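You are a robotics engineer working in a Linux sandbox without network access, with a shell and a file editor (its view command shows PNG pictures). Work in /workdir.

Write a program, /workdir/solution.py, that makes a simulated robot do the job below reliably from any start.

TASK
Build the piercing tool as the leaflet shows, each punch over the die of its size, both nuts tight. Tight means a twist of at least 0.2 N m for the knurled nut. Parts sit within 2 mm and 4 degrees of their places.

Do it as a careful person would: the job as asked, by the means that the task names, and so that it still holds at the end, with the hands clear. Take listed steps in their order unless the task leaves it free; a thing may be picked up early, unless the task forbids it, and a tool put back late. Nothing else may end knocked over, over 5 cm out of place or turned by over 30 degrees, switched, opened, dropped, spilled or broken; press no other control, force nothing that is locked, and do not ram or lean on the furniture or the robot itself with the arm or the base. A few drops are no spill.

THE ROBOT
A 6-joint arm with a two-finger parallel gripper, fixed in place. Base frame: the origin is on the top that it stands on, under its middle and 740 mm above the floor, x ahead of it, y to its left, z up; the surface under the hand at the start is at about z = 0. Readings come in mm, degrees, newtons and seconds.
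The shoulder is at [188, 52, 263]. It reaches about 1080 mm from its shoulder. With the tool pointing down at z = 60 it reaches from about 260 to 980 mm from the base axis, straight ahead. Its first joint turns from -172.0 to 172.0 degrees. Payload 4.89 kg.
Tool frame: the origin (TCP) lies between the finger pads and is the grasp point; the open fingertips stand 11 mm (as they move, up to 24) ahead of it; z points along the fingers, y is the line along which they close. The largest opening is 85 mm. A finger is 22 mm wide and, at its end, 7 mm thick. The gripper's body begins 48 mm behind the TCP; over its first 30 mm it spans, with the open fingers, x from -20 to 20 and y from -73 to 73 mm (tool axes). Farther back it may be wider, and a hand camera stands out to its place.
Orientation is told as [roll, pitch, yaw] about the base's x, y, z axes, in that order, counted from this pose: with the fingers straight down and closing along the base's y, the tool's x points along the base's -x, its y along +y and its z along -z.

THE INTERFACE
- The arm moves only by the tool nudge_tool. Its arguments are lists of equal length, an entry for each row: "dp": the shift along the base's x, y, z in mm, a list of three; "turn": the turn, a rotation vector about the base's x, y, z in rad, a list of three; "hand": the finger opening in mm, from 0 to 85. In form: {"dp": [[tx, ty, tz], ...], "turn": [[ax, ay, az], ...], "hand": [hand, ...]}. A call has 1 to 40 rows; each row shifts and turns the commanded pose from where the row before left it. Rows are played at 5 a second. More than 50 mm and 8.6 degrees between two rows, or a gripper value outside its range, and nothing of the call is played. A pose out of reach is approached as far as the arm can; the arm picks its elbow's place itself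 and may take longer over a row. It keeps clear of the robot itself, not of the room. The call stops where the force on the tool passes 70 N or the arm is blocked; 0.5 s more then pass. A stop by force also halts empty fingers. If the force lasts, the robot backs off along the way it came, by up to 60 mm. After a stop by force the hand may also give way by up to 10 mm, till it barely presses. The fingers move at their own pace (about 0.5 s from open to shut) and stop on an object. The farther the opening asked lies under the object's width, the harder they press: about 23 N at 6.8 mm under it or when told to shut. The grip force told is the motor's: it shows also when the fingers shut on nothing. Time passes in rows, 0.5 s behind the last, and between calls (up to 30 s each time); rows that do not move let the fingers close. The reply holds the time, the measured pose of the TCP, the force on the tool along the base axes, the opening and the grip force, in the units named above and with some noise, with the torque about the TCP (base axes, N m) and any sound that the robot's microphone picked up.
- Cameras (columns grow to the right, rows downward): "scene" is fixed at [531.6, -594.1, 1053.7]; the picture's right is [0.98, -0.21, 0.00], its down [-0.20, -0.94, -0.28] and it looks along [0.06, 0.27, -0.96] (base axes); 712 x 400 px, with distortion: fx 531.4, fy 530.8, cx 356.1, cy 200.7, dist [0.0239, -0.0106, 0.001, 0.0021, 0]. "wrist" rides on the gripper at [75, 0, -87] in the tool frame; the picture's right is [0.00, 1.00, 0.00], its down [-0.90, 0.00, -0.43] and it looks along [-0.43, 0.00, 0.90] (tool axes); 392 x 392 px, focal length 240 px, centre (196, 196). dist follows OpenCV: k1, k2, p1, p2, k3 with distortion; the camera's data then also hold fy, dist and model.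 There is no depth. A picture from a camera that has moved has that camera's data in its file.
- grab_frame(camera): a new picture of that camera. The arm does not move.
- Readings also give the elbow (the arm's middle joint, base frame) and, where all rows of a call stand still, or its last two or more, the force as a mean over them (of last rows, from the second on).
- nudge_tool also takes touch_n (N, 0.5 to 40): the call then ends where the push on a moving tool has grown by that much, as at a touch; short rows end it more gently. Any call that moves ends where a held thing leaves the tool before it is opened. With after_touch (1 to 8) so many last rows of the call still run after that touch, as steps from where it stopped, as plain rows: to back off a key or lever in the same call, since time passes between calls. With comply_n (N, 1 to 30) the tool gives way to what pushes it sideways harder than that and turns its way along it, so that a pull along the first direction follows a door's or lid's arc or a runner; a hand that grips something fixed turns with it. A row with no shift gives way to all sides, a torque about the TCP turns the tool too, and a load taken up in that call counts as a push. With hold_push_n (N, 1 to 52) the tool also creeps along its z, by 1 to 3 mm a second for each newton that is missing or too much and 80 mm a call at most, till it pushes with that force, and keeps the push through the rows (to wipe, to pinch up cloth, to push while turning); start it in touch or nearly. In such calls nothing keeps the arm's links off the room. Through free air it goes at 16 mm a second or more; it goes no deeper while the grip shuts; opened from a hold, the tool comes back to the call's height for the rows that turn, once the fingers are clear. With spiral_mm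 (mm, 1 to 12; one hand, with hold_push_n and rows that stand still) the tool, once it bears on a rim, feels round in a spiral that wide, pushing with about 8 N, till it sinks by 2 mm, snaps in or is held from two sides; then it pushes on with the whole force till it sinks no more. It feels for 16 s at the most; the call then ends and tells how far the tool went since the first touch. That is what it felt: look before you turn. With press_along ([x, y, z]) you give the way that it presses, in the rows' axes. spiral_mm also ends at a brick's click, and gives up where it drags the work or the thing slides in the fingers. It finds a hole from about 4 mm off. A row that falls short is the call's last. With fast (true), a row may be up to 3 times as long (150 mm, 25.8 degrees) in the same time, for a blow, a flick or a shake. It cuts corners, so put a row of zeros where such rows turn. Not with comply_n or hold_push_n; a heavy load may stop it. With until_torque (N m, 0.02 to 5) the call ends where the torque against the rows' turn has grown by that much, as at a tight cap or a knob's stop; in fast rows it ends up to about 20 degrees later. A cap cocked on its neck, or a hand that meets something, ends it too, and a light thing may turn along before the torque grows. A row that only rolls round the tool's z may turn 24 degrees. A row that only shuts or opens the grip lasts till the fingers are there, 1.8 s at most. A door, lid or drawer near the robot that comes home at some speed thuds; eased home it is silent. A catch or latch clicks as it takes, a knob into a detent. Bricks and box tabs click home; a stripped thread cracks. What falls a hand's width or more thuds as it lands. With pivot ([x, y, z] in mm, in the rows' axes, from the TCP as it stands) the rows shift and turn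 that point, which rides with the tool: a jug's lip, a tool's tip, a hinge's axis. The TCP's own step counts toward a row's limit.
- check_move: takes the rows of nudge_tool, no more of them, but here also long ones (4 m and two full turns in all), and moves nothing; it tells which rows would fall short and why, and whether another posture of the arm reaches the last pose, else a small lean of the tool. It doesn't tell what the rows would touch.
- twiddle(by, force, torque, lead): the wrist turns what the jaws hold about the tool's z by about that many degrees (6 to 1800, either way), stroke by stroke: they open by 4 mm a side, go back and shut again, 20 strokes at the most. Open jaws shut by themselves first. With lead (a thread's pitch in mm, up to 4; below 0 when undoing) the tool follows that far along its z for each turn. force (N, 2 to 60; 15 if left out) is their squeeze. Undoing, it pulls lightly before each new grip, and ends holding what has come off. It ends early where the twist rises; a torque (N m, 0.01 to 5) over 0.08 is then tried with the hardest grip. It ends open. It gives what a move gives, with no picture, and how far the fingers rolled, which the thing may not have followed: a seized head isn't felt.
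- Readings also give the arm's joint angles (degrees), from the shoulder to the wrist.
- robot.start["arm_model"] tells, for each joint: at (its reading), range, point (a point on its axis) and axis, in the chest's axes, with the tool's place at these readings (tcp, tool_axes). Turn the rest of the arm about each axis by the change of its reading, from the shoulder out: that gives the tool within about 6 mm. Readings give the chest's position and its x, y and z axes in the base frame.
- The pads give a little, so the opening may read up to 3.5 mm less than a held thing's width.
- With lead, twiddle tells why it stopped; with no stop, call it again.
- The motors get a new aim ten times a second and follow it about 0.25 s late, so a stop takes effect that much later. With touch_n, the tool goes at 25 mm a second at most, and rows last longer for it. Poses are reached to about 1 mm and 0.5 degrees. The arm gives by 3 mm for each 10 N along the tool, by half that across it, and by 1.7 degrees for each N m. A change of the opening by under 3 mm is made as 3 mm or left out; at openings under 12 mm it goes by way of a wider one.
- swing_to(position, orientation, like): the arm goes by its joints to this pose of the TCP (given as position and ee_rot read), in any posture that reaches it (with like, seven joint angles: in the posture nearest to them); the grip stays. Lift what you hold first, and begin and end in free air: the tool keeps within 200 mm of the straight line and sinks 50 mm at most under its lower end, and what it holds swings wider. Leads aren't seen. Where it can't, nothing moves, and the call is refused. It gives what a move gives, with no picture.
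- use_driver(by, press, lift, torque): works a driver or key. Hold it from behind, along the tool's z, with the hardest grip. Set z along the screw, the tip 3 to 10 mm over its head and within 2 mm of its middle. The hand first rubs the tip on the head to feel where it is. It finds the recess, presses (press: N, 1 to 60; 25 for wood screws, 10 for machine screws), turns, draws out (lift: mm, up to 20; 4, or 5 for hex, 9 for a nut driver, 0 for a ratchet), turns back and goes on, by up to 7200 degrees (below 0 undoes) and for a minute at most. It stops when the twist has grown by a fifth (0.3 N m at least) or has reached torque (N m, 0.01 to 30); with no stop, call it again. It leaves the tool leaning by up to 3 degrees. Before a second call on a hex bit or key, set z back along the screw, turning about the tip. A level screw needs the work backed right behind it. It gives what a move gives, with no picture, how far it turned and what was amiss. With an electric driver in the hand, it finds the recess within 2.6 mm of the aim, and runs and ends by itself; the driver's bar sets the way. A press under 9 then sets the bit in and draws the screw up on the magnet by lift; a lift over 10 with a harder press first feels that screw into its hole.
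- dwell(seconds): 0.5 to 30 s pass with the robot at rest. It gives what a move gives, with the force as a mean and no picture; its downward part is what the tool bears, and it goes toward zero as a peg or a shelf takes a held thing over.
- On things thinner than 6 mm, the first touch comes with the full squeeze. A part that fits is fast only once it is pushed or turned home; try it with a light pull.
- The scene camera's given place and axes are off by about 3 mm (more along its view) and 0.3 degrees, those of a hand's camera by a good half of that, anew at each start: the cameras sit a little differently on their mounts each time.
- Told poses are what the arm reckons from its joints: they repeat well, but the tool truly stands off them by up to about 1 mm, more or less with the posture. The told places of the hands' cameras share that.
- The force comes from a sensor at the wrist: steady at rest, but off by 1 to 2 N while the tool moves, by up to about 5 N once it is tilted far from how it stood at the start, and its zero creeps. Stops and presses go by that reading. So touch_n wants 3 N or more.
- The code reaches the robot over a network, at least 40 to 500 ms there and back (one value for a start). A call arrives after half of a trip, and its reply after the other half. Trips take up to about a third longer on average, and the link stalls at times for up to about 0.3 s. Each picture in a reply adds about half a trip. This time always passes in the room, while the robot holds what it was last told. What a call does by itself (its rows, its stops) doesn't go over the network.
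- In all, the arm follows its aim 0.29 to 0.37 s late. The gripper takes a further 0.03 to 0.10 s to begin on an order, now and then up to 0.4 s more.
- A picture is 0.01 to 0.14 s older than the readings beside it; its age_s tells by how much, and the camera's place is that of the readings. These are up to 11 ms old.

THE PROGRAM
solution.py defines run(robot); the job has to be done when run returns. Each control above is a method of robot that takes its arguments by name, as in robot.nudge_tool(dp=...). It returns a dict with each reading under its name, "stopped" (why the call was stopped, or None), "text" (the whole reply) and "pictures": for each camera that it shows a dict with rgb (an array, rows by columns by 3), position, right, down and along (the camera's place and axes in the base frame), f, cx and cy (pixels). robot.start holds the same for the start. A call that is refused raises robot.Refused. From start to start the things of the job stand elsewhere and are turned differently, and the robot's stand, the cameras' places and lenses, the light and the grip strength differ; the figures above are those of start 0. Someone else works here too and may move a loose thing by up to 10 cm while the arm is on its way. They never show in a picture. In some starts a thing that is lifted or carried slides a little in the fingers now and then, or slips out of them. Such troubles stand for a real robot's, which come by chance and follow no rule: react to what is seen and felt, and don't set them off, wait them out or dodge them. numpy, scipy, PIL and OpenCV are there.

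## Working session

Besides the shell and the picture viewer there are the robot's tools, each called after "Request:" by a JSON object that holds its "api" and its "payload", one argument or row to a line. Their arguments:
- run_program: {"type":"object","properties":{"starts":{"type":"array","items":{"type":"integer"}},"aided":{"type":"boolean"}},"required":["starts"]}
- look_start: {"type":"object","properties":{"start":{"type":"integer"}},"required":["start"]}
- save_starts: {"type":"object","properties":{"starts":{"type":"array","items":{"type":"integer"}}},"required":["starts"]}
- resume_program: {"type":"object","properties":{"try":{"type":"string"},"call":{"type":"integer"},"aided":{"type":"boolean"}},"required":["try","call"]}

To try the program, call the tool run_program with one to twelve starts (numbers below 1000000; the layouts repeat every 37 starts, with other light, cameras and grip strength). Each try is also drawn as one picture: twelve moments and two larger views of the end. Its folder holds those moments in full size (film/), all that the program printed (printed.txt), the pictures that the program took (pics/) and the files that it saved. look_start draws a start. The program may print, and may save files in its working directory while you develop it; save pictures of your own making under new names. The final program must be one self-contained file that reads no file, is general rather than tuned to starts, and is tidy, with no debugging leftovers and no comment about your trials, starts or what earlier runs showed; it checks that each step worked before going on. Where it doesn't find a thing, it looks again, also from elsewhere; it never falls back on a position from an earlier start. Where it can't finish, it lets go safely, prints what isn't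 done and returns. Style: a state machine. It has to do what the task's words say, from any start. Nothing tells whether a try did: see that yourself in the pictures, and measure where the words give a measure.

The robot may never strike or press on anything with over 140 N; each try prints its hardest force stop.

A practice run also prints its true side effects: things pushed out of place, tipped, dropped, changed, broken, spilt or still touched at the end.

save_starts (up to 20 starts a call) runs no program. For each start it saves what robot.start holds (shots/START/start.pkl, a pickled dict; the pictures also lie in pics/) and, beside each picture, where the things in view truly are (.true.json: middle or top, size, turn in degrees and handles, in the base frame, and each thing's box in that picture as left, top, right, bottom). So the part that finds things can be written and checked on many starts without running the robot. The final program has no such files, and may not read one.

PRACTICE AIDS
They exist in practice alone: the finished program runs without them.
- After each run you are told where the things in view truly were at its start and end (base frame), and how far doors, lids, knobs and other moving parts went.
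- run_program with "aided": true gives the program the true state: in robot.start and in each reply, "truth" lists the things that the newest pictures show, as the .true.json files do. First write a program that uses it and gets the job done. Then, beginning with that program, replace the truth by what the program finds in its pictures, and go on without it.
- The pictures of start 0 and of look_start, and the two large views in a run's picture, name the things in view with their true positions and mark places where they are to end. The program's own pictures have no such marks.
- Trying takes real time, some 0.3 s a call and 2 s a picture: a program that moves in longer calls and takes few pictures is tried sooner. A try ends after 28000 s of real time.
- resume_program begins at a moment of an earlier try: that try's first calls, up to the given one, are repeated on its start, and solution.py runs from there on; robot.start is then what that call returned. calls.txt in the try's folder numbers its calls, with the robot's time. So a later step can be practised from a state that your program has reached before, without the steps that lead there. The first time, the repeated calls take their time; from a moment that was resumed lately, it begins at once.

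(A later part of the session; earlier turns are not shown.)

```bash
cd /workdir && cat src/b_vision.py src/c_bench.py
```

```text
# ---------------------------------------------------------------- pictures

class View:
    """A picture with its camera, ready for colour and edge measurements."""

    def __init__(self, picture, blockers=(), mount=np.eye(4)):
        axes = np.array([picture["right"], picture["down"], picture["along"]], float).T
        self.told = frame(Rotation.from_matrix(axes).as_matrix(), picture["position"])
        self.camera = self.told @ mount
        self.focal = np.array([picture["f"], picture.get("fy", picture["f"])], float)
        self.centre = np.array([picture["cx"], picture["cy"]], float) - 0.5
        self.dist = np.array(picture.get("dist", np.zeros(5)), float)
        self.blockers = list(blockers)
        self.rgb = np.asarray(picture["rgb"], np.float32)[..., :3]
        self.size = np.array(self.rgb.shape[1::-1])
        red, green, blue = cv2.split(cv2.GaussianBlur(self.rgb, (0, 0), 0.7))
        level = (red + green + blue) / 3
        channels = np.dstack([level, 0.8 * (red - blue), green - (red + blue) / 2])
        self.gx = cv2.Scharr(channels, cv2.CV_32F, 1, 0) / 32
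        self.gy = cv2.Scharr(channels, cv2.CV_32F, 0, 1) / 32
        self.faint = 1.5 + 1.2 * float(np.median(np.linalg.norm(self.gx, axis=2)))
        red, green, blue = np.log(red + 8), np.log(green + 8), np.log(blue + 8)
        tone = np.dstack([(red + green + blue) / 3, red - blue, green - (red + blue) / 2])
        wood = (np.abs(tone[..., 1] - 0.52) < 0.26) & (np.abs(tone[..., 2] - 0.03) < 0.07)
        self.tone = tone - (np.median(tone[wood], 0) if wood.any() else np.zeros(3, np.float32))

    @property
    def eye(self):
        return self.camera[:3, 3]

    def project(self, points):
        q = (np.asarray(points, float) - self.eye) @ self.camera[:3, :3]
        xy = q[..., :2] / np.maximum(q[..., 2:], 1.0)
        if self.dist.any():
            k1, k2, p1, p2, k3 = self.dist[:5]
            x, y = np.moveaxis(np.clip(xy, -1.3, 1.3), -1, 0)
            r2 = x * x + y * y
            gain = 1 + r2 * (k1 + r2 * (k2 + r2 * k3))
            xy = np.stack([x * gain + 2 * p1 * x * y + p2 * (r2 + 2 * x * x),
                           y * gain + p1 * (r2 + 2 * y * y) + 2 * p2 * x * y], -1)
        return xy * self.focal + self.centre

    def scale(self, point):
        """Pixels for each mm at that point."""
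        return self.focal[0] / np.linalg.norm(point - self.eye)

    def along_sight(self, point, z):
        """The point at height z that shows in the same place as the given one."""
        return self.eye + (point - self.eye) * (z - self.eye[2]) / (point[2] - self.eye[2])

    def sees(self, points, others=()):
        uv = self.project(points)
        seen = ((uv > 3) & (uv < self.size - 4)).all(1)
        solids = [*self.blockers, *others]
        if solids and seen.any():
            middle = points[seen].mean(0)
            extent = np.linalg.norm(points[seen] - middle, axis=1).max()
            balls, ray = np.array([solid.ball for solid in solids]), middle - self.eye
            t = np.clip((balls[:, :3] - self.eye) @ ray / (ray @ ray), 0, 1)
            miss = np.linalg.norm(self.eye + t[:, None] * ray - balls[:, :3], axis=1) - balls[:, 3]
            for k in np.flatnonzero(miss < extent + 2):
                seen &= ~solids[k].hides(points, self.eye, 0.7)
        return seen

    def cover(self, solids, grow=0.0):
        """A mask of the pixels that the solids take up."""
        mask = np.zeros(self.rgb.shape[:2], np.uint8)
        for solid in solids:
            uv = np.clip(self.project(solid.hull(grow)), -3000, 3000)
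            cv2.fillConvexPoly(mask, cv2.convexHull(np.round(uv).astype(np.int32)), 1)
        return mask > 0

    def colour(self, finish):
        """How much each pixel looks like that finish (0 to 1), judged against the bench."""
        light, warm, green = cv2.split(self.tone)
        grey = ramp(-warm, 0.14, 0.3) * ramp(warm, -0.8, -0.65) * ramp(-green, -0.11, -0.06)
        if finish == "steel":
            return grey * ramp(light, -0.7, -0.3)
        if finish == "black":
            return grey * ramp(-light, 0.05, 0.35)
        if finish == "cream":
            return grey * ramp(light, 0.1, 0.35) * ramp(warm, -0.46, -0.38)
        if finish == "yellow":
            return ramp(green, 0.05, 0.11) * ramp(warm, -0.35, -0.22)
        if finish == "green":
            return ramp(green, 0.08, 0.14) * ramp(-warm, 0.3, 0.42)
        if finish == "blue":
            return ramp(-warm, 0.7, 0.9)
        wood = ramp(-np.abs(warm), -0.26, -0.16) * ramp(-np.abs(green), -0.08, -0.05)
        return wood if finish == "wood" else 1 - wood

    def sample(self, image, uv, smooth=cv2.INTER_LINEAR):
        uv = np.asarray(uv, np.float32)
        return cv2.remap(image, uv if uv.ndim == 3 else uv[None], None, smooth)


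class Plan:
    """A level square of the room, onto which views are laid flat."""

    def __init__(self, views, centre, reach, z, step, known=()):
        offsets = np.arange(-reach, reach + step, step)
        x, y = np.meshgrid(centre[0] + offsets, centre[1] + offsets)
        self.points, self.step = np.dstack([x, y, np.full_like(x, z)]), step
        self.layers = []
        for view in views:
            free = ~(view.cover(view.blockers, 2) | view.cover(known, 1))
            uv = view.project(self.points).astype(np.float32)
            near = 400 / np.linalg.norm(self.points - view.eye, axis=2)
            self.layers.append((view, uv, view.sample(free.astype(np.float32), uv) * near ** 4))
        self.seen = sum(weight for _, _, weight in self.layers)

    def colour(self, finish):
        total = sum(view.sample(view.colour(finish), uv) * weight for view, uv, weight in self.layers)
        return (total / (self.seen + 1e-4)).astype(np.float32)

    def stencil(self, boxes, yaw, size):
        """A mask of the (x0, x1, y0, y1) boxes, turned by the yaw."""
        n = int(size / self.step) + 1
        y, x = np.mgrid[-n:n + 1, -n:n + 1] * self.step
        c, s = np.cos(np.radians(yaw)), np.sin(np.radians(yaw))
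        u, v = c * x + s * y, c * y - s * x
        inside = np.max([np.min([u - x0, x1 - u, v - y0, y1 - v], 0) for x0, x1, y0, y1 in boxes], 0)
        return ramp(inside, -self.step / 2, self.step / 2).astype(np.float32)

    def blur(self, image, mm):
        return cv2.GaussianBlur(image, (0, 0), mm / self.step)


def correlate(image, kernel):
    return cv2.filter2D(image, -1, kernel, borderType=cv2.BORDER_CONSTANT)


def find_flat(shape, plan, count=3):
    """The likeliest poses of a flat thing whose top lies in the plan, judged by colour."""
    like = plan.colour(shape.finish)
    contrast = like - plan.colour("wood")
    size = np.hypot(*np.abs(shape.margin).reshape(-1, 2, 2).max((0, 2)))

    def respond(yaw):
        inside = plan.stencil(shape.footprint, yaw, size)
        outside = plan.stencil(shape.margin, yaw, size) * (1 - inside)
        return correlate(contrast, inside / inside.sum() - 0.7 * outside / outside.sum())

    yaws = np.arange(0, 360 if shape is LEAFLET else 180, 450 / size)
    merit = np.array([respond(yaw) for yaw in yaws])
    merit[:, plan.blur(like, 35) < 0.03] = 0
    poses = []
    while len(poses) < count and merit.max() > 0.5:
        k, row, column = np.unravel_index(merit.argmax(), merit.shape)
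        spot = plan.points[row, column]
        poses.append(shift(*spot) @ turn("z", yaws[k]) @ shift(z=-shape.height))
        merit[:, np.linalg.norm(plan.points - spot, axis=2) < 0.5 * size] = 0
    return poses


def find_blobs(finish, plan, size=9.0):
    """Points of the plan that show small round patches of that finish."""
    smooth = plan.blur(plan.colour(finish), size)
    xx, xy, yy = (cv2.Sobel(smooth, -1, *order) / 4 for order in ((2, 0), (1, 1), (0, 2)))
    roundness = -((xx + yy) / 2 + np.hypot((xx - yy) / 2, xy)) * (size / plan.step) ** 2
    peaks = (roundness == cv2.dilate(roundness, np.ones((11, 11)))) & (roundness > 0.035)
    return plan.points[peaks & (plan.blur(plan.colour("wood"), 2 * size) > 0.2)]


def outline(shape, pose, view, others=()):
    """The edge points and tangents that the view shows, and their share of all."""
    eye = apply(inverse(pose), view.eye)
    points, tangents = (np.vstack(part) for part in zip(*shape.edges(eye)))
    own = np.ones(len(points), bool)
    for solid in shape.opaque:
        own &= ~solid.hides(points, eye, -0.1)
    points, tangents = points[own], tangents[own]
    seen = view.sees(apply(pose, points), others)
    return points[seen], tangents[seen], seen.mean()


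def normals(view, pose, points, tangents):
    uv = view.project(apply(pose, points))
    along = unit(view.project(apply(pose, points + 0.1 * tangents)) - uv)
    return uv, along[:, ::-1] * (1, -1)


def nearest_edges(view, uv, normal, reach):
    """Across each outline point: the offset of the picture's edge, and how sure it is."""
    steps = np.arange(-reach - 0.5, reach + 0.6, 0.25)
    xy = uv[:, None] + steps[:, None] * normal[:, None]
    gx, gy = (view.sample(g, xy, cv2.INTER_CUBIC) for g in (view.gx, view.gy))
    nx, ny = normal[:, 0, None, None], normal[:, 1, None, None]
    across = np.linalg.norm(gx * nx + gy * ny, axis=2)
    along = np.linalg.norm(gy * nx - gx * ny, axis=2)
    left, middle, right = across[:, :-2], across[:, 1:-1], across[:, 2:]
    sure = middle ** 2 / (middle ** 2 + 3 * along[:, 1:-1] ** 2 + view.faint ** 2)
    sure *= (middle > left) & (middle >= right)
    merit = sure * middle ** 0.3 * np.exp(-0.5 * (steps[1:-1] / (0.7 * reach)) ** 2)
    pick = np.arange(len(uv)), merit.argmax(1)
    bend = np.minimum(left[pick] - 2 * middle[pick] + right[pick], -1e-6)
    fine = np.clip(0.5 * (left[pick] - right[pick]) / bend, -0.5, 0.5)
    return steps[1:-1][pick[1]] + 0.25 * fine, sure[pick]


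def slide(shape, pose, view, reach, others=()):
    """Shift a pose over the bench to where its outline lies best on the picture's edges."""
    points, tangents, _ = outline(shape, pose, view, others)
    if len(points) < 8:
        return -1.0, pose
    thin = slice(None, None, len(points) // 200 + 1)
    uv, normal = normals(view, pose, points[thin], tangents[thin])
    top = apply(pose, (0, 0, shape.height))
    offsets = np.arange(-reach, reach + 0.01, max(0.8 / view.scale(top), reach / 14))
    shifts = np.array([(x, y, 0) for x in offsets for y in offsets])
    xy = uv[None] + (view.project(top + shifts) - view.project(top))[:, None]
    gx, gy = view.sample(view.gx, xy), view.sample(view.gy, xy)
    nx, ny = normal[:, :1].astype(np.float32), normal[:, 1:].astype(np.float32)
    across, along = ((gx * nx + gy * ny) ** 2).sum(2), ((gy * nx - gx * ny) ** 2).sum(2)
    merit = ((across - along) / (across + along + (2 * view.faint) ** 2)).mean(1)
    return float(merit.max()), moved(pose, shifts[merit.argmax()])


def edge_equations(shape, pose, view, reach, basis, others=()):
    """Weighted linear equations for a small twist of the pose in the basis frame."""
    points, tangents, _ = outline(shape, pose, view, others)
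    if len(points) < 4:
        return np.zeros((0, 6)), np.zeros(0)
    uv, normal = normals(view, pose, points, tangents)
    offset, sure = nearest_edges(view, uv, normal, reach)
    local = apply(inverse(basis) @ pose, points)
    motions = [np.tile(axis, (len(local), 1)) for axis in np.eye(3)]
    motions += [np.cross(axis, local) for axis in np.eye(3)]
    slopes = np.array([((view.project(apply(basis, local + 1e-4 * m)) - uv) * normal).sum(1) / 1e-4
                       for m in motions]).T
    weight = np.sqrt(sure / (1 + (offset / (0.35 * reach)) ** 2))
    return slopes * weight[:, None], offset * weight


def agreement(shape, pose, view, others=()):
    """How well the outline lies on edges (0 to 1), and the share of it that is in view."""
    points, tangents, share = outline(shape, pose, view, others)
    if len(points) < 8:
        return 0.0, 0.0
    offset, sure = nearest_edges(view, *normals(view, pose, points, tangents), 1.5)
    return float((sure * np.exp(-0.5 * (offset / 0.7) ** 2)).mean()), share


def fit(shape, pose, views, slack, others=(), basis=None, reaches=(3, 3, 2, 2, 1.5)):
    """Refine a pose on the pictures' edges.

    The slack tells how far it is expected to be off, along (mm) and about
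    (degrees) the axes of the basis frame, which is the part's own if not given.
    """
    basis = pose if basis is None else basis
    stiffness = np.diag(1 / np.r_[slack[:3], np.radians(slack[3:])] ** 2)
    total = np.zeros(6)
    for reach in reaches:
        rows = [edge_equations(shape, pose, view, reach, basis, others) for view in views]
        slopes, offsets = np.vstack([r[0] for r in rows]), np.concatenate([r[1] for r in rows])
        step = np.linalg.solve(slopes.T @ slopes + stiffness, slopes.T @ offsets - stiffness @ total)
        total += step
        pose, basis = basis @ twist(step) @ inverse(basis) @ pose, basis @ twist(step)
    return pose


def calibrate(views, pose):
    """From several views of the bolster: its pose, and the hand camera's place on its mount."""
    mount, total = np.eye(4), np.zeros(12)
    slack = np.r_[20, 20, 0.5, np.radians([0.1, 0.1, 5]), 2, 2, 4, np.radians([0.3, 0.3, 0.3])]
    stiffness = np.diag(1 / slack ** 2)
    for reach in (5, 4, 3, 3, 2, 2, 1.5, 1.5):
        slopes, offsets = [], []
        for view in views:
            of_part, offset = edge_equations(BOLSTER, pose, view, reach, pose)
            of_camera = edge_equations(BOLSTER, pose, view, reach, view.camera)[0]
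            slopes.append(np.c_[of_part, -of_camera])
            offsets.append(offset)
        slopes, offsets = np.vstack(slopes), np.concatenate(offsets)
        step = np.linalg.solve(slopes.T @ slopes + stiffness, slopes.T @ offsets - stiffness @ total)
        total += step
        pose, mount = pose @ twist(step[:6]), mount @ twist(step[6:])
        for view in views:
            view.camera = view.told @ mount
    return pose, mount


# ---------------------------------------------------------------- what is where

@dataclass(eq=False)
class Thing:
    """A shape at a pose, with how well the pictures bear that out."""

    shape: object
    pose: np.ndarray
    score: float = 0.0

    @property
    def solids(self):
        return placed(self.shape.solids, self.pose)

    @property
    def top(self):
        return apply(self.pose, (0, 0, self.shape.height))


def solids_of(things):
    return [solid for thing in things for solid in thing.solids]


STANDING = (4, 4, 0.05, 0.02, 0.02, 0.02)
LEVEL = (8, 8, 0.05, 0.02, 0.02, 5)
RESTING = (6, 6, 5, 6, 3, 5)


def showing(views, shape, pose, others):
    """The few views that show the shape best."""
    views = [view for view in views if (np.abs(view.project(pose[:3, 3]) / view.size - 0.5) < 0.6).all()]
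    merit = [outline(shape, pose, view, others)[2] * view.scale(pose[:3, 3]) for view in views]
    return [views[k] for k in np.argsort(merit)[::-1][:3] if merit[k] > 0.45 * max(merit)]


def judged(shape, pose, views, others):
    scores, shares = np.array([agreement(shape, pose, view, others) for view in views]).T
    return Thing(shape, pose, float(scores @ shares / max(shares.sum(), 0.6)))


def settle(shape, pose, views, others, slack, reach):
    """The thing that fits the views best within reach of that pose, either way round."""
    views = showing(views, shape, pose, others)
    if not views:
        return Thing(shape, pose)
    reaches = (2.5, 2, 1.5) if isinstance(shape, Turned) else (5, 4, 3, 2, 1.5)
    ways = [pose, pose @ turn("z", 180)] if isinstance(shape, Plate) else [pose]
    ways = [slide(shape, way, views[0], reach, others)[1] for way in ways]
    return best(judged(shape, fit(shape, way, views, slack, others, reaches=reaches), views, others)
                for way in ways)


def best(things):
    return max(things, key=lambda thing: thing.score, default=None)


def find_fixture(shape, views, centre, reach, others=()):
    """The best match for something that stands level on the bench, or None."""
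    plan = Plan(views, centre, reach, shape.height, 4.0, others)
    found = best(settle(shape, pose, views, others, LEVEL, 20) for pose in find_flat(shape, plan))
    return found if found and found.score > 0.3 else None


class Bench:
    """What is known of the bench: its fixtures, the loose parts and the tool built so far."""

    def __init__(self):
        self.fixtures, self.loose, self.built = [], [], []

    def solids(self, without=None):
        return solids_of(thing for thing in self.fixtures + self.loose + self.built if thing is not without)

    def candidates(self, shape):
        return [thing for thing in self.loose if thing.shape is shape]

    def update(self, views, centre, reach):
        """Find anew the loose parts that the views show within reach of the centre."""
        def inside(thing):
            return np.linalg.norm(thing.pose[:2, 3] - centre[:2]) < reach

        def in_sight(thing):
            return any(outline(thing.shape, thing.pose, view, self.solids(thing))[2] > 0.6 for view in views)

        earlier = [thing for thing in self.loose if inside(thing) and in_sight(thing)]
        self.loose = [thing for thing in self.loose if thing not in earlier]
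        self.accept([thing for thing in self.plates(views, centre, reach, earlier) if inside(thing)])
        self.accept([thing for thing in self.in_holder(views) if inside(thing)])
        self.accept([thing for thing in self.turned(views, centre, reach, earlier) if inside(thing)])

    def plates(self, views, centre, reach, earlier):
        fixed = solids_of(self.built + [thing for thing in self.fixtures if thing.shape is not RAILS])
        plan = Plan(views, centre, reach + 110, 15.0, 4.0, fixed)
        for shape in PLATES:
            guesses = [thing.pose for thing in earlier if thing.shape is shape] or find_flat(shape, plan)
            for pose in guesses:
                yield settle(shape, pose, views, fixed, RESTING, 8)

    def in_holder(self, views):
        for holder in self.fixtures:
            for x, diameter in HOLDER.holes * (holder.shape is HOLDER):
                for shape in (PILLAR, *PUNCHES):
                    if 0 < diameter - 2 * shape.sections[0][0] < 3:
                        pose = shift(*apply(holder.pose, (x, 0, HOLDER_FLOOR)))
                        yield settle(shape, pose, views, self.solids(), STANDING, 2)

    def turned(self, views, centre, reach, earlier):
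        known = self.solids()
        guesses = [(thing.shape, thing.pose[:3, 3]) for thing in earlier if thing.shape in TURNED]
        for view in views:
            plan = Plan([view], view.along_sight(view.eye + view.camera[:3, 2], 15), 330, 15.0, 2.0, known)
            for finish in ("steel", "yellow"):
                for blob in find_blobs(finish, plan):
                    for shape in (shape for shape in TURNED if shape.finish == finish):
                        spot = view.along_sight(blob, 0.9 * shape.height) * (1, 1, 0)
                        if not any(s is shape and np.linalg.norm(p - spot) < 5 for s, p in guesses):
                            guesses.append((shape, spot))
        for shape, spot in guesses:
            if np.linalg.norm(spot[:2] - centre[:2]) < reach + 10:
                yield settle(shape, shift(*spot), views, known, STANDING, 7)

    def accept(self, things):
        """Take in the best of the matches, no more of a kind than there are and none in another."""
        for thing in sorted(things, key=lambda thing: -thing.score):
            wanted = sum(seat.shape is thing.shape for seat in SEATS[len(self.built) - 1:])
            crowded = any(solid.distance(thing.top - UP) < 6 for solid in solids_of(self.loose))
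            if thing.score > 0.3 and not crowded and len(self.candidates(thing.shape)) < wanted:
                self.loose.append(thing)
```

```bash
cd /workdir && cat src/d_arm.py src/zz_survey.py dev.py
```

```text
# ---------------------------------------------------------------- the robot's shape

SHOULDER = np.array([60.0, 0.0, 263.0])
UPPER_ARM, FOREARM, SIDE_STEP, WRIST, HAND = 425.0, 392.0, 134.0, 100.0, 242.0
JOINT_LOW = np.array([-165, -90, 12, -60, 25, -171])
JOINT_HIGH = np.array([165, 107, 161, 268, 155, 171])
TOOL_DOWN = frame(np.diag([-1.0, 1.0, -1.0]))
CAMERA = frame(np.array([(0, 1, 0), (-0.9032, 0, -0.4292), (-0.4292, 0, 0.9032)]).T, (75, 0, -87.5))
STAND = [Solid.box((-120, 160), (-210, 130), (68, 100)), Solid.rod(110, 0, 70),
         Solid.rod(78, 100, 335, x=SHOULDER[0]), Solid.rod(45, 100, 900, -85, -165)]
OPEN = 85.0
FINGER_HALF = 11.0
TRAVEL_GAP = 66.0


def fingertip(opening):
    """How far the fingertips stand ahead of the TCP."""
    return float(np.sqrt(57.5 ** 2 - (opening / 2 - 5.7) ** 2) - 33.0)


def hand_solids(opening):
    """The fingers and the palm, in the tool frame."""
    tip, y = fingertip(opening), opening / 2
    solids = [Solid.box((-20, 20), (-26, 26), (-75, -48))]
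    for side in (-1, 1):
        solids += [Solid.box((-11, 11), (side * y, side * (y + 7)), (tip - 38, tip)),
                   Solid.box((-8, 8), (side * (y + 6), side * (y + 13)), (tip - 38, tip - 5))]
        for a, b, half in (((y + 9, tip - 42), (13, -77), 20), ((y + 9, tip - 42), (y + 26, tip - 49), 14),
                           ((y + 26, tip - 49), (62, -90), 14)):
            a, b = np.array([0, side * a[0], a[1]]), np.array([0, side * b[0], b[1]])
            solids.append(Solid(moved(swing(UP, b - a), (a + b) / 2), (half, 7, np.linalg.norm(b - a) / 2 + 6)))
    return solids


def hand_balls(opening):
    """Balls (x, y, z, radius) that fill out the hand, with room to spare behind the fingers."""
    tip, y = fingertip(opening), opening / 2
    balls = [(0, 0, z, 46) for z in range(-125, -280, -30)]
    balls += [(82, 0, -98, 26), (56, 0, -114, 14), (0, 0, -96, 44)]
    balls += [(-42, v, z, 20) for v in (-8, 8) for z in (-90, -108)]
    balls += [(x, v, -60, 14) for x in (-9, 9) for v in (-14, 0, 14)]
    for side in (-1, 1):
        balls += [(x, side * (y + out), tip - back, 0) for x in (-11, -5.5, 0, 5.5, 11)
                  for out, back in ((0, 0), (3.5, 0), (7.5, 0), (7.5, 8), (7.5, 16), (7.5, 26), (0, 12))]
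        balls += [(x, side * (y + 7), tip - back, 6) for x in (-3, 3) for back in (13, 22, 31)]
        for t in np.linspace(0, 1, 4):
            for (v0, z0), (v1, z1), x in (((y + 9, tip - 42), (13, -77), 13), ((y + 26, tip - 49), (62, -90), 7)):
                balls += [(s * x, side * (v0 + t * (v1 - v0)), z0 + t * (z1 - z0), 10) for s in (-1, 1)]
    return np.array(balls, float)


def posture(poses):
    """For tool poses: joint angles, the wrist's second axis and balls that fill out the arm."""
    poses = np.reshape(poses, (-1, 4, 4))
    x, z = poses[:, :3, 0], poses[:, :3, 2]
    centre = poses[:, :3, 3] - HAND * z - SHOULDER
    base = (np.arctan2(centre[:, 1], centre[:, 0])
            - np.arcsin(np.minimum(SIDE_STEP / np.hypot(centre[:, 0], centre[:, 1]), 1)))
    out = np.c_[np.cos(base), np.sin(base), np.zeros(len(base))]
    side = np.cross(UP, out)
    axis = unit(np.cross(z, side))
    wrist = centre - WRIST * axis
    far, high = (wrist * out).sum(1), wrist[:, 2]
    bend = np.arccos(np.clip((far ** 2 + high ** 2 - UPPER_ARM ** 2 - FOREARM ** 2)
                             / (2 * UPPER_ARM * FOREARM), -1, 1))
    lean = np.arctan2(far, high) - np.arctan2(FOREARM * np.sin(bend), UPPER_ARM + FOREARM * np.cos(bend))
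    pitch = lean + bend + np.arctan2(axis[:, 2], (axis * out).sum(1))
    roll = np.arctan2((np.cross(x, axis) * z).sum(1), -(x * axis).sum(1))
    joints = np.degrees(np.c_[base, lean, bend, pitch, np.arccos((z * side).sum(1)), roll])
    elbow = UPPER_ARM * (np.sin(lean)[:, None] * out + np.cos(lean)[:, None] * UP)
    end = wrist - SIDE_STEP * side
    links = [(wrist - 55 * axis, centre, 3, 50), (end - 45 * side, wrist, 4, 50),
             (elbow, end, 9, 52), (elbow, elbow + 170 * side, 3, 66),
             (138 * side, elbow + 138 * side, 7, 66)]
    balls = [np.c_[SHOULDER + a + t * (b - a), np.full(len(base), radius)]
             for a, b, count, radius in links for t in np.linspace(0, 1, count)]
    return joints, axis, np.stack(balls, 1)


def in_reach(poses):
    joints = posture(poses)[0]
    return ((joints > JOINT_LOW) & (joints < JOINT_HIGH)).all(1)


def gaps(poses, opening, obstacles, load=()):
    """For tool poses: the gaps from the arm, hand and load to the bench and to each obstacle."""
    poses = np.reshape(poses, (-1, 4, 4))
    solids = [*obstacles, *STAND]
    table = np.full((len(poses), len(solids) + 1), -np.inf)
    able = in_reach(poses)
    if not able.any():
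        return table
    poses = poses[able]
    hand = np.vstack([hand_balls(opening), *load])
    points = np.einsum("nij,kj->nki", poses[:, :3, :3], hand[:, :3]) + poses[:, None, :3, 3]
    arm = posture(poses)[2]
    least = np.full((len(poses), len(solids) + 1), 40.0)
    for where, radius, among in ((points, hand[:, 3], solids), (arm[..., :3], arm[0, :, 3], obstacles)):
        least[:, -1] = np.minimum(least[:, -1], (where[..., 2] - radius).min(1))
        low, high = (where - radius[:, None]).min(1) - 40, (where + radius[:, None]).max(1) + 40
        for k, solid in enumerate(among):
            hull = solid.hull()
            near = ((hull.min(0) < high) & (hull.max(0) > low)).all(1)
            least[near, k] = np.minimum(least[near, k], (solid.distance(where[near]) - radius).min(1))
    table[able] = least
    return table


def room(poses, opening, obstacles, load=()):
    return gaps(poses, opening, obstacles, load).min(1)


def underside(pose, opening, load=()):
    """The height of the lowest point of the hand and its load."""
    balls = np.vstack([hand_balls(opening), *load])
    return float((apply(pose, balls[:, :3])[:, 2] - balls[:, 3]).min())


def straight(a, b, step=45.0):
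    """Poses along a straight line from a to b, without a."""
    rotation = Rotation.from_matrix(b[:3, :3] @ a[:3, :3].T).as_rotvec()
    count = int(np.ceil(max(apart(a, b) / step, np.degrees(np.linalg.norm(rotation)) / 8, 1e-6)))
    return [frame(cv2.Rodrigues(t * rotation)[0] @ a[:3, :3], (1 - t) * a[:3, 3] + t * b[:3, 3])
            for t in np.arange(1, count + 1) / count]


def around(a, b):
    """Poses from a to b, without a, that pass round the base and keep the wrist off its stops."""
    ends = []
    for pose in (a, b):
        x, y, z = pose[:3, 3] - SHOULDER
        bearing = np.degrees(np.arctan2(y, x))
        ends.append(np.r_[bearing, np.hypot(x, y), z, posture(pose)[0][0, 5],
                          turn("z", -bearing)[:3, :3] @ pose[:3, 2]])
    poses = []
    for t in np.linspace(0, 1, 61):
        bearing, far, z, roll, *way = (1 - t) * ends[0] + t * ends[1]
        pose = moved(turn("z", bearing) @ shift(far, 0, z) @ swing(-UP, way) @ TOOL_DOWN, SHOULDER)
        poses.append(pose @ turn("z", roll - posture(pose)[0][0, 5]))
    kept = [a]
    for pose, after in zip(poses[1:], poses[2:]):
        if len(straight(kept[-1], after)) > 1:
            kept += straight(kept[-1], pose)
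    return kept[1:] + straight(kept[-1], b)


def raised(pose, height):
    """The pose lifted to that height, as straight up as the arm's reach allows."""
    out = unit((pose[:3, 3] - SHOULDER) * (1, 1, 0))
    rise = max(height - pose[2, 3], 0)
    options = [moved(pose, rise * (UP + lean * out)) for lean in (0, -0.3, 0.3, -0.6, -1, -1.5)]
    return options[int(in_reach(options).argmax())]


def route(start, goal, opening, obstacles, load=()):
    """The poses of the lowest clear way up, across and down; None if there is none."""
    def clear(leg, need):
        return room(leg, opening, obstacles, load).min() >= need

    leave, arrive = np.minimum(room([start, goal], opening, obstacles, load) - 1, 8)
    low = max(pose[2, 3] + TRAVEL_GAP - underside(pose, opening, load) for pose in (start, goal))
    for height in low + np.array([0, 25, 50, 80, 120, 170, 230, 300]):
        a, b = raised(start, height), raised(goal, height)
        up, across, down = straight(start, a, 30), around(a, b), straight(b, goal, 30)
        if clear([a, *across], 16) and clear(up, leave) and clear(down, max(arrive, 0)):
            return ([*up, a] if apart(start, a) > 1 else []) + across + (
                [b, *down] if apart(b, goal) > 1 else [])
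    return None


def vantages(target, distance, roll):
    """Tool poses that show the target amid the hand camera's clear field, best first."""
    x, y, _ = target - SHOULDER
    towards = shift(*target) @ turn("z", np.degrees(np.arctan2(y, x)))
    behind = TOOL_DOWN @ shift(z=-distance) @ turn("x", -14) @ inverse(CAMERA)
    ways = [(lean, spin) for lean in (0, 12, -12, 24, -24, 36, -36, 48) for spin in range(0, 360, 15)]
    poses = np.array([towards @ turn("y", -lean) @ turn("z", spin) @ behind for lean, spin in ways])
    cost = np.abs(np.array(ways)[:, 0]) / 12 + np.abs(posture(poses)[0][:, 5] - roll) / 40
    return poses[np.argsort(cost)]


# ---------------------------------------------------------------- moving

class Setback(Exception):
    """A step did not work out; the job decides what to try next."""


class Arm:
    """The robot's controls, in terms of poses."""

    def __init__(self, robot):
        self.robot, self.reading = robot, robot.start
        self.hand = OPEN
        self.mount = np.eye(4)

    @property
    def pose(self):
        axes = Rotation.from_euler("xyz", self.reading["ee_rot"], degrees=True).as_matrix()
        return frame(axes @ TOOL_DOWN[:3, :3], self.reading["position"])

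    @property
    def opening(self):
        return self.reading["opening"]

    @property
    def roll(self):
        return self.reading["joint angles"][-1]

    @property
    def force(self):
        return np.array(self.reading.get("mean force") or self.reading["ft_force"], float)

    def rows(self, poses):
        """The shifts and turns that lead from here through the poses."""
        steps = list(zip([self.pose, *poses], poses))
        return ([(b[:3, 3] - a[:3, 3]).tolist() for a, b in steps],
                [Rotation.from_matrix(b[:3, :3] @ a[:3, :3].T).as_rotvec().tolist() for a, b in steps])

    def play(self, shifts, turns=None, rest=0, **options):
        """Play rows and then so many still ones; tell why the robot stopped, if it did."""
        still = [[0.0, 0.0, 0.0]]
        turns = still * len(shifts) if turns is None else turns
        shifts = [[float(v) for v in row] for row in shifts] + still * rest
        turns = [[float(v) for v in row] for row in turns] + still * rest
        for first in range(0, len(shifts), 40):
            some = slice(first, first + 40)
            self.reading = self.robot.nudge_tool(
                dp=shifts[some], turn=turns[some], hand=[float(self.hand)] * len(shifts[some]), **options)
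            if self.reading["stopped"]:
                return self.reading["stopped"]
        return None

    def follow(self, poses, rest=1, **options):
        return self.play(*self.rows(poses), rest=rest, **options)

    def can_follow(self, poses):
        poses = poses[::-(len(poses) // 40 + 1)][::-1]
        shifts, turns = self.rows(poses)
        answer = self.robot.check_move(dp=shifts, turn=turns, hand=[float(self.hand)] * len(shifts))
        return "would fall short" not in answer["text"]

    def travel(self, goals, obstacles, load=(), beyond=lambda goal: []):
        """Go to the first goal that has a clear way to it, and tell which that was."""
        opening = max(self.hand, self.opening)
        for index, goal in enumerate(goals):
            path = route(self.pose, goal, opening, obstacles, load)
            if path is not None and self.can_follow(path + beyond(goal)):
                self.go(path)
                return index
        raise Setback("no clear way")

    def go(self, path, **options):
        stopped = self.follow(path, **options)
        if stopped or apart(self.pose, path[-1]) > 4:
            raise Setback(stopped or "the arm fell short")

    def set_hand(self, opening, rest=3):
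        self.hand = float(np.clip(opening, 0, OPEN))
        return self.play([], rest=rest)

    def look(self, camera="wrist"):
        picture = self.robot.grab_frame(camera=camera)["pictures"][camera]
        hand = placed(hand_solids(self.opening), self.pose)
        if camera == "wrist":
            return View({**picture, "position": (self.pose @ CAMERA)[:3, 3]}, hand, self.mount)
        balls = np.vstack([posture(self.pose)[2][0], *(
            np.r_[apply(self.pose, ball[:3]), ball[3]] for ball in hand_balls(self.opening) if ball[3] > 15)])
        return View(picture, hand + STAND + [Solid.rod(r, z - r, z + r, x, y) for x, y, z, r in balls])


import pickle, time
np.set_printoptions(precision=1, suppress=True, linewidth=200)
class Tap:
    def __init__(s, robot): s.r = robot; s.start = robot.start; s.Refused = robot.Refused; s.last = robot.start; s.log = []; s.tag = ''
    def __getattr__(s, name):
        def call(**k):
            o = getattr(s.r, name)(**k)
            if name == 'grab_frame':
                s.log.append(dict(tag=s.tag, cam=k['camera'], pic=o['pictures'][k['camera']], truth=o.get('truth'), state={a: b for a, b in s.last.items() if a not in ('pictures', 'text', 'truth')}))
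            elif name != 'check_move': s.last = o
            elif 'would fall short' in o['text']: print('  check', o['text'][:300].replace('\n', ' '))
            return o
        return call

def run(robot):
    t0 = time.time()
    robot = Tap(robot); arm = Arm(robot)
    unknown = [Solid.box((-1300, 1300), (-1300, 1300), (-1, 0))]
    def look_at(target, distance, obstacles, roll=None, floor=TRAVEL_GAP):
        poses = vantages(np.array(target, float), distance, arm.roll if roll is None else roll)
        ok = room(poses, OPEN, obstacles) > 18
        poses = [p for p in poses[ok] if underside(p, OPEN) > floor][:6]
        arm.travel(poses, obstacles)
        return arm.look()
    try:
        arm.go(straight(arm.pose, raised(arm.pose, 335)))
        robot.tag = 'scene'; scene = arm.look('scene')
        centre = scene.along_sight(scene.eye + scene.camera[:3, 2], 0)
        cands = find_flat(BOLSTER, Plan([scene], centre, 700, 22, 4.0), 3)
        print('cands', [c[:2, 3] for c in cands])
        robot.tag = 'high'
        v = look_at(cands[0][:3, 3], 430, [], floor=290)
        b = find_fixture(BOLSTER, [v], cands[0][:3, 3], 150)
        print('bolster', b.pose[:3, 3], b.pose[:2, 0], b.score)
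        views = [v, look_at(apply(b.pose, (0, 230, 0)), 500, [], floor=290)]
        L = None
        for vs in ([views[1]], [scene]):
            l = find_fixture(LEAFLET, vs, apply(b.pose, (0, 260, 0)), 240, b.solids)
            print('leaflet', l and (apply(inverse(b.pose), l.pose[:3, 3]), l.pose[:2, 0], l.score))
            L = L or l
        tall = [Solid.box((-130, 130), (-60, 60), (0, 30)).at(b.pose)] + L.solids
        robot.tag = 'cal'
        views = [look_at(b.top, d, tall, r, 100) for d, r in zip((220, 270, 220, 270, 220), np.linspace(-140, 140, 5) * -np.sign(arm.roll))]
        pose, arm.mount = calibrate(views, b.pose)
        print('cal', pose[:3, 3], arm.mount[:3, 3], [round(agreement(BOLSTER, pose, v)[0], 2) for v in views])
        robot.tag = 'sweep'
        for k, x in enumerate((-300, -110, 80, 270, 450)):
            for y in (-140, 30, 190)[::1 if k % 2 else -1]:
                try: look_at(apply(pose, (x, y, 10)), 290, tall, floor=110)
                except Setback as e: print('skip', x, y, e)
    except Exception as e:
        import traceback; traceback.print_exc()
    pickle.dump(robot.log, open('log.pkl', 'wb'))
    print('real', time.time() - t0)
import numpy as np, cv2, json, pickle
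def cam(p):
    R=np.array([p['right'],p['down'],p['along']],float)
    K=np.array([[p['f'],0,p['cx']],[0,p.get('fy',p['f']),p['cy']],[0,0,1.]])
    return np.array(p['position'],float),R,K,np.array(p.get('dist',np.zeros(5)),float)
def back(p,uv,z=0):
    c,R,K,d=cam(p)
    n=cv2.undistortPoints(np.array(uv,float).reshape(-1,1,2),K,d).reshape(-1,2)
    r=np.c_[n,np.ones(len(n))]@R
    return c+r*((z-c[2])/r[:,2])[:,None]
def start(s): return pickle.load(open(f'/workdir/shots/{s}/start.pkl','rb'))
def proj(p,P):
    c,R,K,d=cam(p)
    q=(np.asarray(P,float).reshape(-1,3)-c)@R.T
    return cv2.projectPoints(q,np.zeros(3),np.zeros(3),K,d)[0].reshape(-1,2)
def rect(p,o,ex,ey,xr,yr,s=6,grid=10):
    xs=np.arange(xr[0],xr[1],1/s); ys=np.arange(yr[1],yr[0],-1/s)
    X,Y=np.meshgrid(xs,ys); P=np.array(o)+X[...,None]*np.array(ex)+Y[...,None]*np.array(ey)
    uv=proj(p,P).reshape(*X.shape,2).astype(np.float32)-0.5
    im=cv2.remap(p['rgb'][...,::-1],uv[...,0],uv[...,1],cv2.INTER_CUBIC)
    if grid:
        for x in np.arange(np.ceil(xr[0]/grid)*grid,xr[1],grid):
            i=int(round((x-xr[0])*s)); cv2.line(im,(i,0),(i,8),(0,0,255),1); cv2.putText(im,str(int(x)),(i-8,20),0,0.35,(0,0,255),1)
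            for y in np.arange(np.ceil(yr[0]/grid)*grid,yr[1],grid): cv2.circle(im,(i,int(round((yr[1]-y)*s))),1,(0,0,255),-1)
        for y in np.arange(np.ceil(yr[0]/grid)*grid,yr[1],grid):
            i=int(round((yr[1]-y)*s)); cv2.putText(im,str(int(y)),(2,i+3),0,0.35,(0,0,255),1)
    return im
def load(run,n,c='wrist'): return pickle.load(open(f'/workdir/runs/{run}/{n}.pkl','rb'))['pictures'][c]
import os,glob
STARTS=sorted(int(os.path.basename(d)) for d in glob.glob('/workdir/shots/*') if os.path.exists(d+'/start.pkl'))
def truth(s):
    T=json.load(open(f'/workdir/shots/{s}/pics/000_scene.true.json'))['things']
    return T
def bolster_truth(s):
    T=truth(s); p=[t for t in T if t['name']=='guide pillar'][0]; a=np.radians(p['yaw'])
    ex=np.array([np.cos(a),np.sin(a),0]); ey=np.array([-np.sin(a),np.cos(a),0])
    return np.array([*p['centre'][:2],0])-200*ex-90*ey,ex,ey
def draw(view,items,k=2,others=()):
    import core as C
    im=cv2.resize(view.rgb[...,::-1].astype(np.uint8),None,fx=k,fy=k,interpolation=cv2.INTER_CUBIC)
    for it in items:
        shape,pose=it[:2]
        P,T,_=C.outline(shape,pose,view,others)
        uv=(view.project(C.apply(pose,P))+0.5)*k-0.5
        for u in uv: cv2.circle(im,(int(round(u[0])),int(round(u[1]))),0 if k<3 else 1,(0,0,255),-1)
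        if len(it)>2 and len(uv): cv2.putText(im,it[2],(int(uv[:,0].max())+2,int(uv[:,1].mean())),0,0.45,(255,255,0),1)
    return im
def sheet(ims,cols=4,name='tmp/m1.png',h=None):
    if h: ims=[cv2.resize(i,(int(i.shape[1]*h/i.shape[0]),h),interpolation=cv2.INTER_AREA) for i in ims]
    H=max(i.shape[0] for i in ims); W=max(i.shape[1] for i in ims); rows=(len(ims)+cols-1)//cols
    out=np.zeros((rows*H,cols*W,3),np.uint8)
    for k,i in enumerate(ims): out[k//cols*H:k//cols*H+i.shape[0],k%cols*W:k%cols*W+i.shape[1]]=i
    cv2.imwrite(name,out)
class Fake:
    def __init__(s,e): s.start=e['state']; s.e=e
    def grab_frame(s,camera): return {'pictures':{camera:s.e['pic']}}
def view_of(e,mount=np.eye(4)):
    import core as C
    a=C.Arm(Fake(e)); a.mount=mount; return a.look(e['cam'])
def getlog(run): return pickle.load(open(f'/workdir/runs/{run}/log.pkl','rb'))
def compare(things,T):
    import core as C
    out=[]; used=set()
    for t in T:
        c=[x for x in things if np.hypot(*(x.pose[:2,3]-t['centre'][:2]))<12]
        if not c: out.append(f"MISSING {t['name']} {t['centre']}"); continue
        x=c[0]; used.add(x); mid=C.apply(x.pose,(0,0,t['size'][2]/2 if 'punch plate'==t['name'] else x.shape.height/2)); e=np.hypot(*(mid[:2]-t['centre'][:2]))
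        s=f"{x.score:.2f}"
        bad=x.shape.name!=t['name'] or e>2.0
        if isinstance(x.shape,C.Plate):
            dy=(np.degrees(np.arctan2(x.pose[1,0],x.pose[0,0]))-t['yaw']+180)%360-180
            if x.shape is C.BACKING: dy=(dy+90)%180-90
            tl=C.angle(x.pose[:3,2],C.UP); dz=mid[2]-t['centre'][2]
            bad|=abs(dy)>2 or abs(tl-t['tilt'])>2.5 or abs(dz)>2.5
            if bad: s+=f" dyaw {dy:.0f} tilt {tl:.0f}/{t['tilt']} dz {dz:.1f}"
        out.append(f"[BAD {t['name']} as {x.shape.name} e{e:.1f} {s}]" if bad else s)
    for x in things:
        if x not in used: out.append(f"EXTRA {x.shape.name} {x.pose[:3,3].round()} {x.score:.2f}")
    return ' '.join(out)
```

```bash
cd /workdir && cat src/zz_mech.py t_sweep.py t_leaf.py; nproc; free -g; ls runs; cat runs/011_start0/calls.txt | head -30
```

```text
import pickle
np.set_printoptions(precision=2, suppress=True, linewidth=200)
class M:
    def __init__(s, robot):
        s.r = robot; s.a = Arm(robot); s.a.mount = pickle.load(open('/workdir/tmp/mount1.pkl', 'rb')); s.n = 0
        s.a.hand = min(85, robot.start['opening'])
    def log(s, tag):
        r = s.a.reading
        print(tag, r['position'], r['ee_rot'], 'F', r.get('mean force') or r['ft_force'], 'M', r['moment'], 'o', r['opening'], r['grip_force'], (r['stopped'] or '')[:40], r['clock'])
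    def pic(s, tag):
        o = s.r.grab_frame(camera='wrist'); o['state'] = s.a.reading; pickle.dump(o, open(tag + '.pkl', 'wb'))
        p = o['pictures']['wrist']
        return View({**p, 'position': (s.a.pose @ CAMERA)[:3, 3]}, placed(hand_solids(s.a.opening), s.a.pose), s.a.mount)
    def go(s, T, **k):
        return s.a.follow(straight(s.a.pose, T), **k)
    def over(s, T, z=200):
        p = s.a.pose
        up = moved(p, (0, 0, max(0, z - p[2, 3]))); dn = moved(T, (0, 0, max(0, z - T[2, 3])))
        s.a.follow(straight(p, up) + straight(up, dn) + straight(dn, T), rest=2)
    def truth(s, name, near):
        T = [t for t in s.a.reading.get('truth', []) if t['name'] == name]
        return min(T, key=lambda t: np.hypot(t['centre'][0] - near[0], t['centre'][1] - near[1])) if T else None
    def move(s, tag, shape, src, yaw, corner, dst, dyaw, top, gap=14, push=8):
        a = s.a
        tip = fingertip(shape.width)
        tool = lambda p, y, h: shift(p[0], p[1], p[2] + h + tip) @ turn('z', y) @ TOOL_DOWN
        a.hand = min(85, shape.width + gap)
        s.over(tool(src, yaw, max(shape.height, 20) + 35))
        v = s.pic(tag + '_a')
        pose = shift(*src) @ turn('z', yaw)
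        _, pose = slide(shape, pose, v, 6)
        pose = fit(shape, pose, [v], (3, 3, .05, .02, .02, 3 if isinstance(shape, Plate) else .02))
        print(tag, 'seen', pose[:3, 3], agreement(shape, pose, v))
        G = pose @ shift(z=corner + tip) @ TOOL_DOWN
        s.go(G, rest=2); s.log(' at')
        a.set_hand(shape.width - 8, 4); s.log(' shut')
        s.go(moved(a.pose, (0, 0, 200 - G[2, 3])), rest=3); s.log(' lifted')
        if a.reading['grip_force'] < 5:
            print(a.reading['text']); a.play([], rest=3); print(a.reading['text'])
            return s.move(tag + 'r', shape, src, yaw, corner, dst, dyaw, top, gap, push)
        s.pic(tag + '_b')
        s.over(tool((dst[0], dst[1], top + 6), dyaw, corner)); s.log(' above')
        s.pic(tag + '_c')
        for i in range(2):
            s.go(tool((dst[0], dst[1], dst[2] - 4), dyaw, corner), rest=0, touch_n=push); s.log(' down')
            a.play([], rest=3); print('   foot', a.pose[2, 3] - corner - tip, a.force, a.reading['moment'])
        if a.pose[2, 3] - corner - tip > dst[2] + 4:
            a.play([], rest=2, hold_push_n=12, spiral_mm=3); s.log(' spiral'); print(a.reading['text'][-300:])
            s.go(moved(a.pose, (0, 0, dst[2] - 4 + corner + tip - a.pose[2, 3])), rest=0, touch_n=push); s.log(' down')
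            a.play([], rest=3); print('   foot', a.pose[2, 3] - corner - tip, a.force, a.reading['moment'])
        s.pic(tag + '_d')
        a.set_hand(shape.width + gap, 3); s.log(' open')
        s.go(moved(a.pose, (0, 0, 70)), rest=2); s.pic(tag + '_e')

def run(robot):
    m = M(robot); B = np.array([550.0, -330.0, 0])
    at = lambda x, z: B + (x, 0, z)
    a = m.a
    def tr(tag):
        o = robot.grab_frame(camera='wrist')
        print(tag, [(t['name'][:7], t['centre'], t['yaw'], t['foot_top_z'], t['tilt']) for t in o.get('truth', []) if t['name'][:4] in ('knur', 'back', 'punc')])
    for k, (src, x) in enumerate((((677, -232, 0), -46), ((724, -301, 0), 46))):
        tip = fingertip(25); corner = 7
        tool = lambda p, h: shift(p[0], p[1], p[2] + h + tip) @ TOOL_DOWN
        a.hand = 39
        m.over(tool(src, 55)); v = m.pic(f'nut{k}_a')
        pose = fit(NUT, slide(NUT, shift(*src), v, 6)[1], [v], (3, 3, .05, .02, .02, .02))
        m.go(tool(pose[:3, 3], corner), rest=2); a.set_hand(17, 4); m.log('shut')
        m.over(tool(at(x, 116), corner)); m.pic(f'nut{k}_c')
        m.go(tool(at(x, 100), corner), rest=0, touch_n=5); m.log('down'); print('  foot', a.pose[2, 3] - corner - tip)
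        m.pic(f'nut{k}_d'); tr('set')
        if k == 1:
            a.play([], rest=3, hold_push_n=6); m.log('push')
            a.play([[0, 0, 0]] * 8, [[0, 0, -0.3]] * 8, hold_push_n=6); m.log('turn'); tr('turned')
        for i in range(4):
            a.reading = robot.twiddle(by=1800 if i else 720, lead=1.0, torque=0.3); m.log('twiddle')
            t = a.reading['text']; print(t[t.index('chest axes'):].split('\n', 1)[1], {k: v for k, v in a.reading.items() if k not in ('text',)}.keys() if i + k == 0 else '')
            print('  foot', a.pose[2, 3] - corner - tip); tr('tw')
            if 'tight' in t or 'twist' in t and 'rose' in t: break
        a.hand = 45; a.play([], rest=2)
        m.go(moved(a.pose, (0, 0, 60)), rest=2); m.pic(f'nut{k}_e'); tr('end')
        m.go(moved(frame(TOOL_DOWN[:3, :3], a.pose[:3, 3]), (0, 0, 10)))
from dev import *
from core import *
import time,sys
np.set_printoptions(precision=1,suppress=True,linewidth=200)
def prep(run):
    s=int(run.split('start')[1]); log=getlog(run)
    s=s%37 if s%37!=13 else 50
    o,ex,ey=bolster_truth(s); B=frame(np.c_[ex,ey,UP],o)
    B,mount=calibrate([view_of(e) for e in log if e['tag']=='cal'],B)
    return s,log,B,mount
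if __name__=='__main__':
  for run in sys.argv[1:]:
    s,log,B,mount=prep(run); t0=time.time()
    b=Bench(); b.built=[Thing(BOLSTER,B)]
    high=[view_of(e) for e in log if e['tag']=='high']
    l=find_fixture(LEAFLET,high[1:],apply(B,(0,330,0)),420,b.solids()); b.fixtures.append(l)
    V=[view_of(e,mount) for e in log if e['tag'] in('cal','sweep')]
    t1=time.time()
    for sh in (HOLDER,RAILS):
        b.fixtures.append(find_fixture(sh,V,B[:3,3],560,b.solids()))
    t2=time.time()
    print(run,[(f.shape.name,apply(inverse(B),f.pose[:3,3])[:2],round(np.degrees(np.arctan2(f.pose[:3,0]@B[:3,1],f.pose[:3,0]@B[:3,0]))),round(f.score,2)) for f in b.fixtures if f])
    b.update(V,apply(B,(70,30,0)),560)
    print('   ',compare(b.loose,truth(s)),'| t',round(t1-t0,1),round(t2-t1,1),round(time.time()-t2,1))
from t_sweep import *
import core
ims=[]
data=[]
for run,x,y,a in (('012_start0',98,224,-1),('012_start14',-41,243.5,2),('012_start2',48,232,5),('012_start28',-67.6,226,4),('012_start5',-90.7,216,8),('012_start50',57.6,245,10)):
    s,log,B,mount=prep(run)
    V=[view_of(e,mount) for e in log if e['cam']=='wrist']
    P=B@shift(x,y,0)@turn('z',a); data.append((V,P))
    P=fit(LEAFLET,P,V[:2],LEVEL,reaches=(4,3,2))
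    ims.append(draw(V[1],[(LEAFLET,P)],1))
sheet(ims,3)
for lean in (60,61,62,63,64):
  for z in (0,2,4):
    Leaflet.board=shift(z=z)@turn('x',lean); Leaflet.opaque=[]
    sc=[]
    for V,P in data:
        P=fit(LEAFLET,P,V,LEVEL,reaches=(4,3,2)); sc.append(judged(LEAFLET,P,V,()).score)
    print(lean,z,np.round(np.array(sc)*100),np.mean(sc).round(3))
2
               total        used        free      shared  buff/cache   available
Mem:               3           0           3           0           0           3
Swap:              0           0           0
002_start1
004_start0
005_start0
007_start0
008_start0
009_start0
010_start0
011_start0
012_start0
012_start14
012_start2
012_start28
012_start5
012_start50
1 4.0 s nudge_tool
2 4.2 s grab_frame
3 6.1 s nudge_tool
4 7.9 s nudge_tool
5 10.0 s nudge_tool
6 10.2 s grab_frame
7 13.6 s nudge_tool
8 13.8 s grab_frame
9 16.1 s nudge_tool
10 17.6 s nudge_tool
11 18.8 s nudge_tool
12 20.3 s nudge_tool
13 20.5 s grab_frame
14 22.3 s nudge_tool
15 24.0 s nudge_tool
16 24.2 s grab_frame
17 27.8 s nudge_tool
18 28.0 s grab_frame
19 29.8 s nudge_tool
20 31.9 s nudge_tool
21 34.0 s nudge_tool
22 34.2 s grab_frame
23 37.2 s nudge_tool
24 37.4 s grab_frame
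25 39.6 s nudge_tool
26 41.1 s nudge_tool
27 42.4 s nudge_tool
28 43.9 s nudge_tool
29 44.1 s grab_frame
30 45.9 s nudge_tool
```

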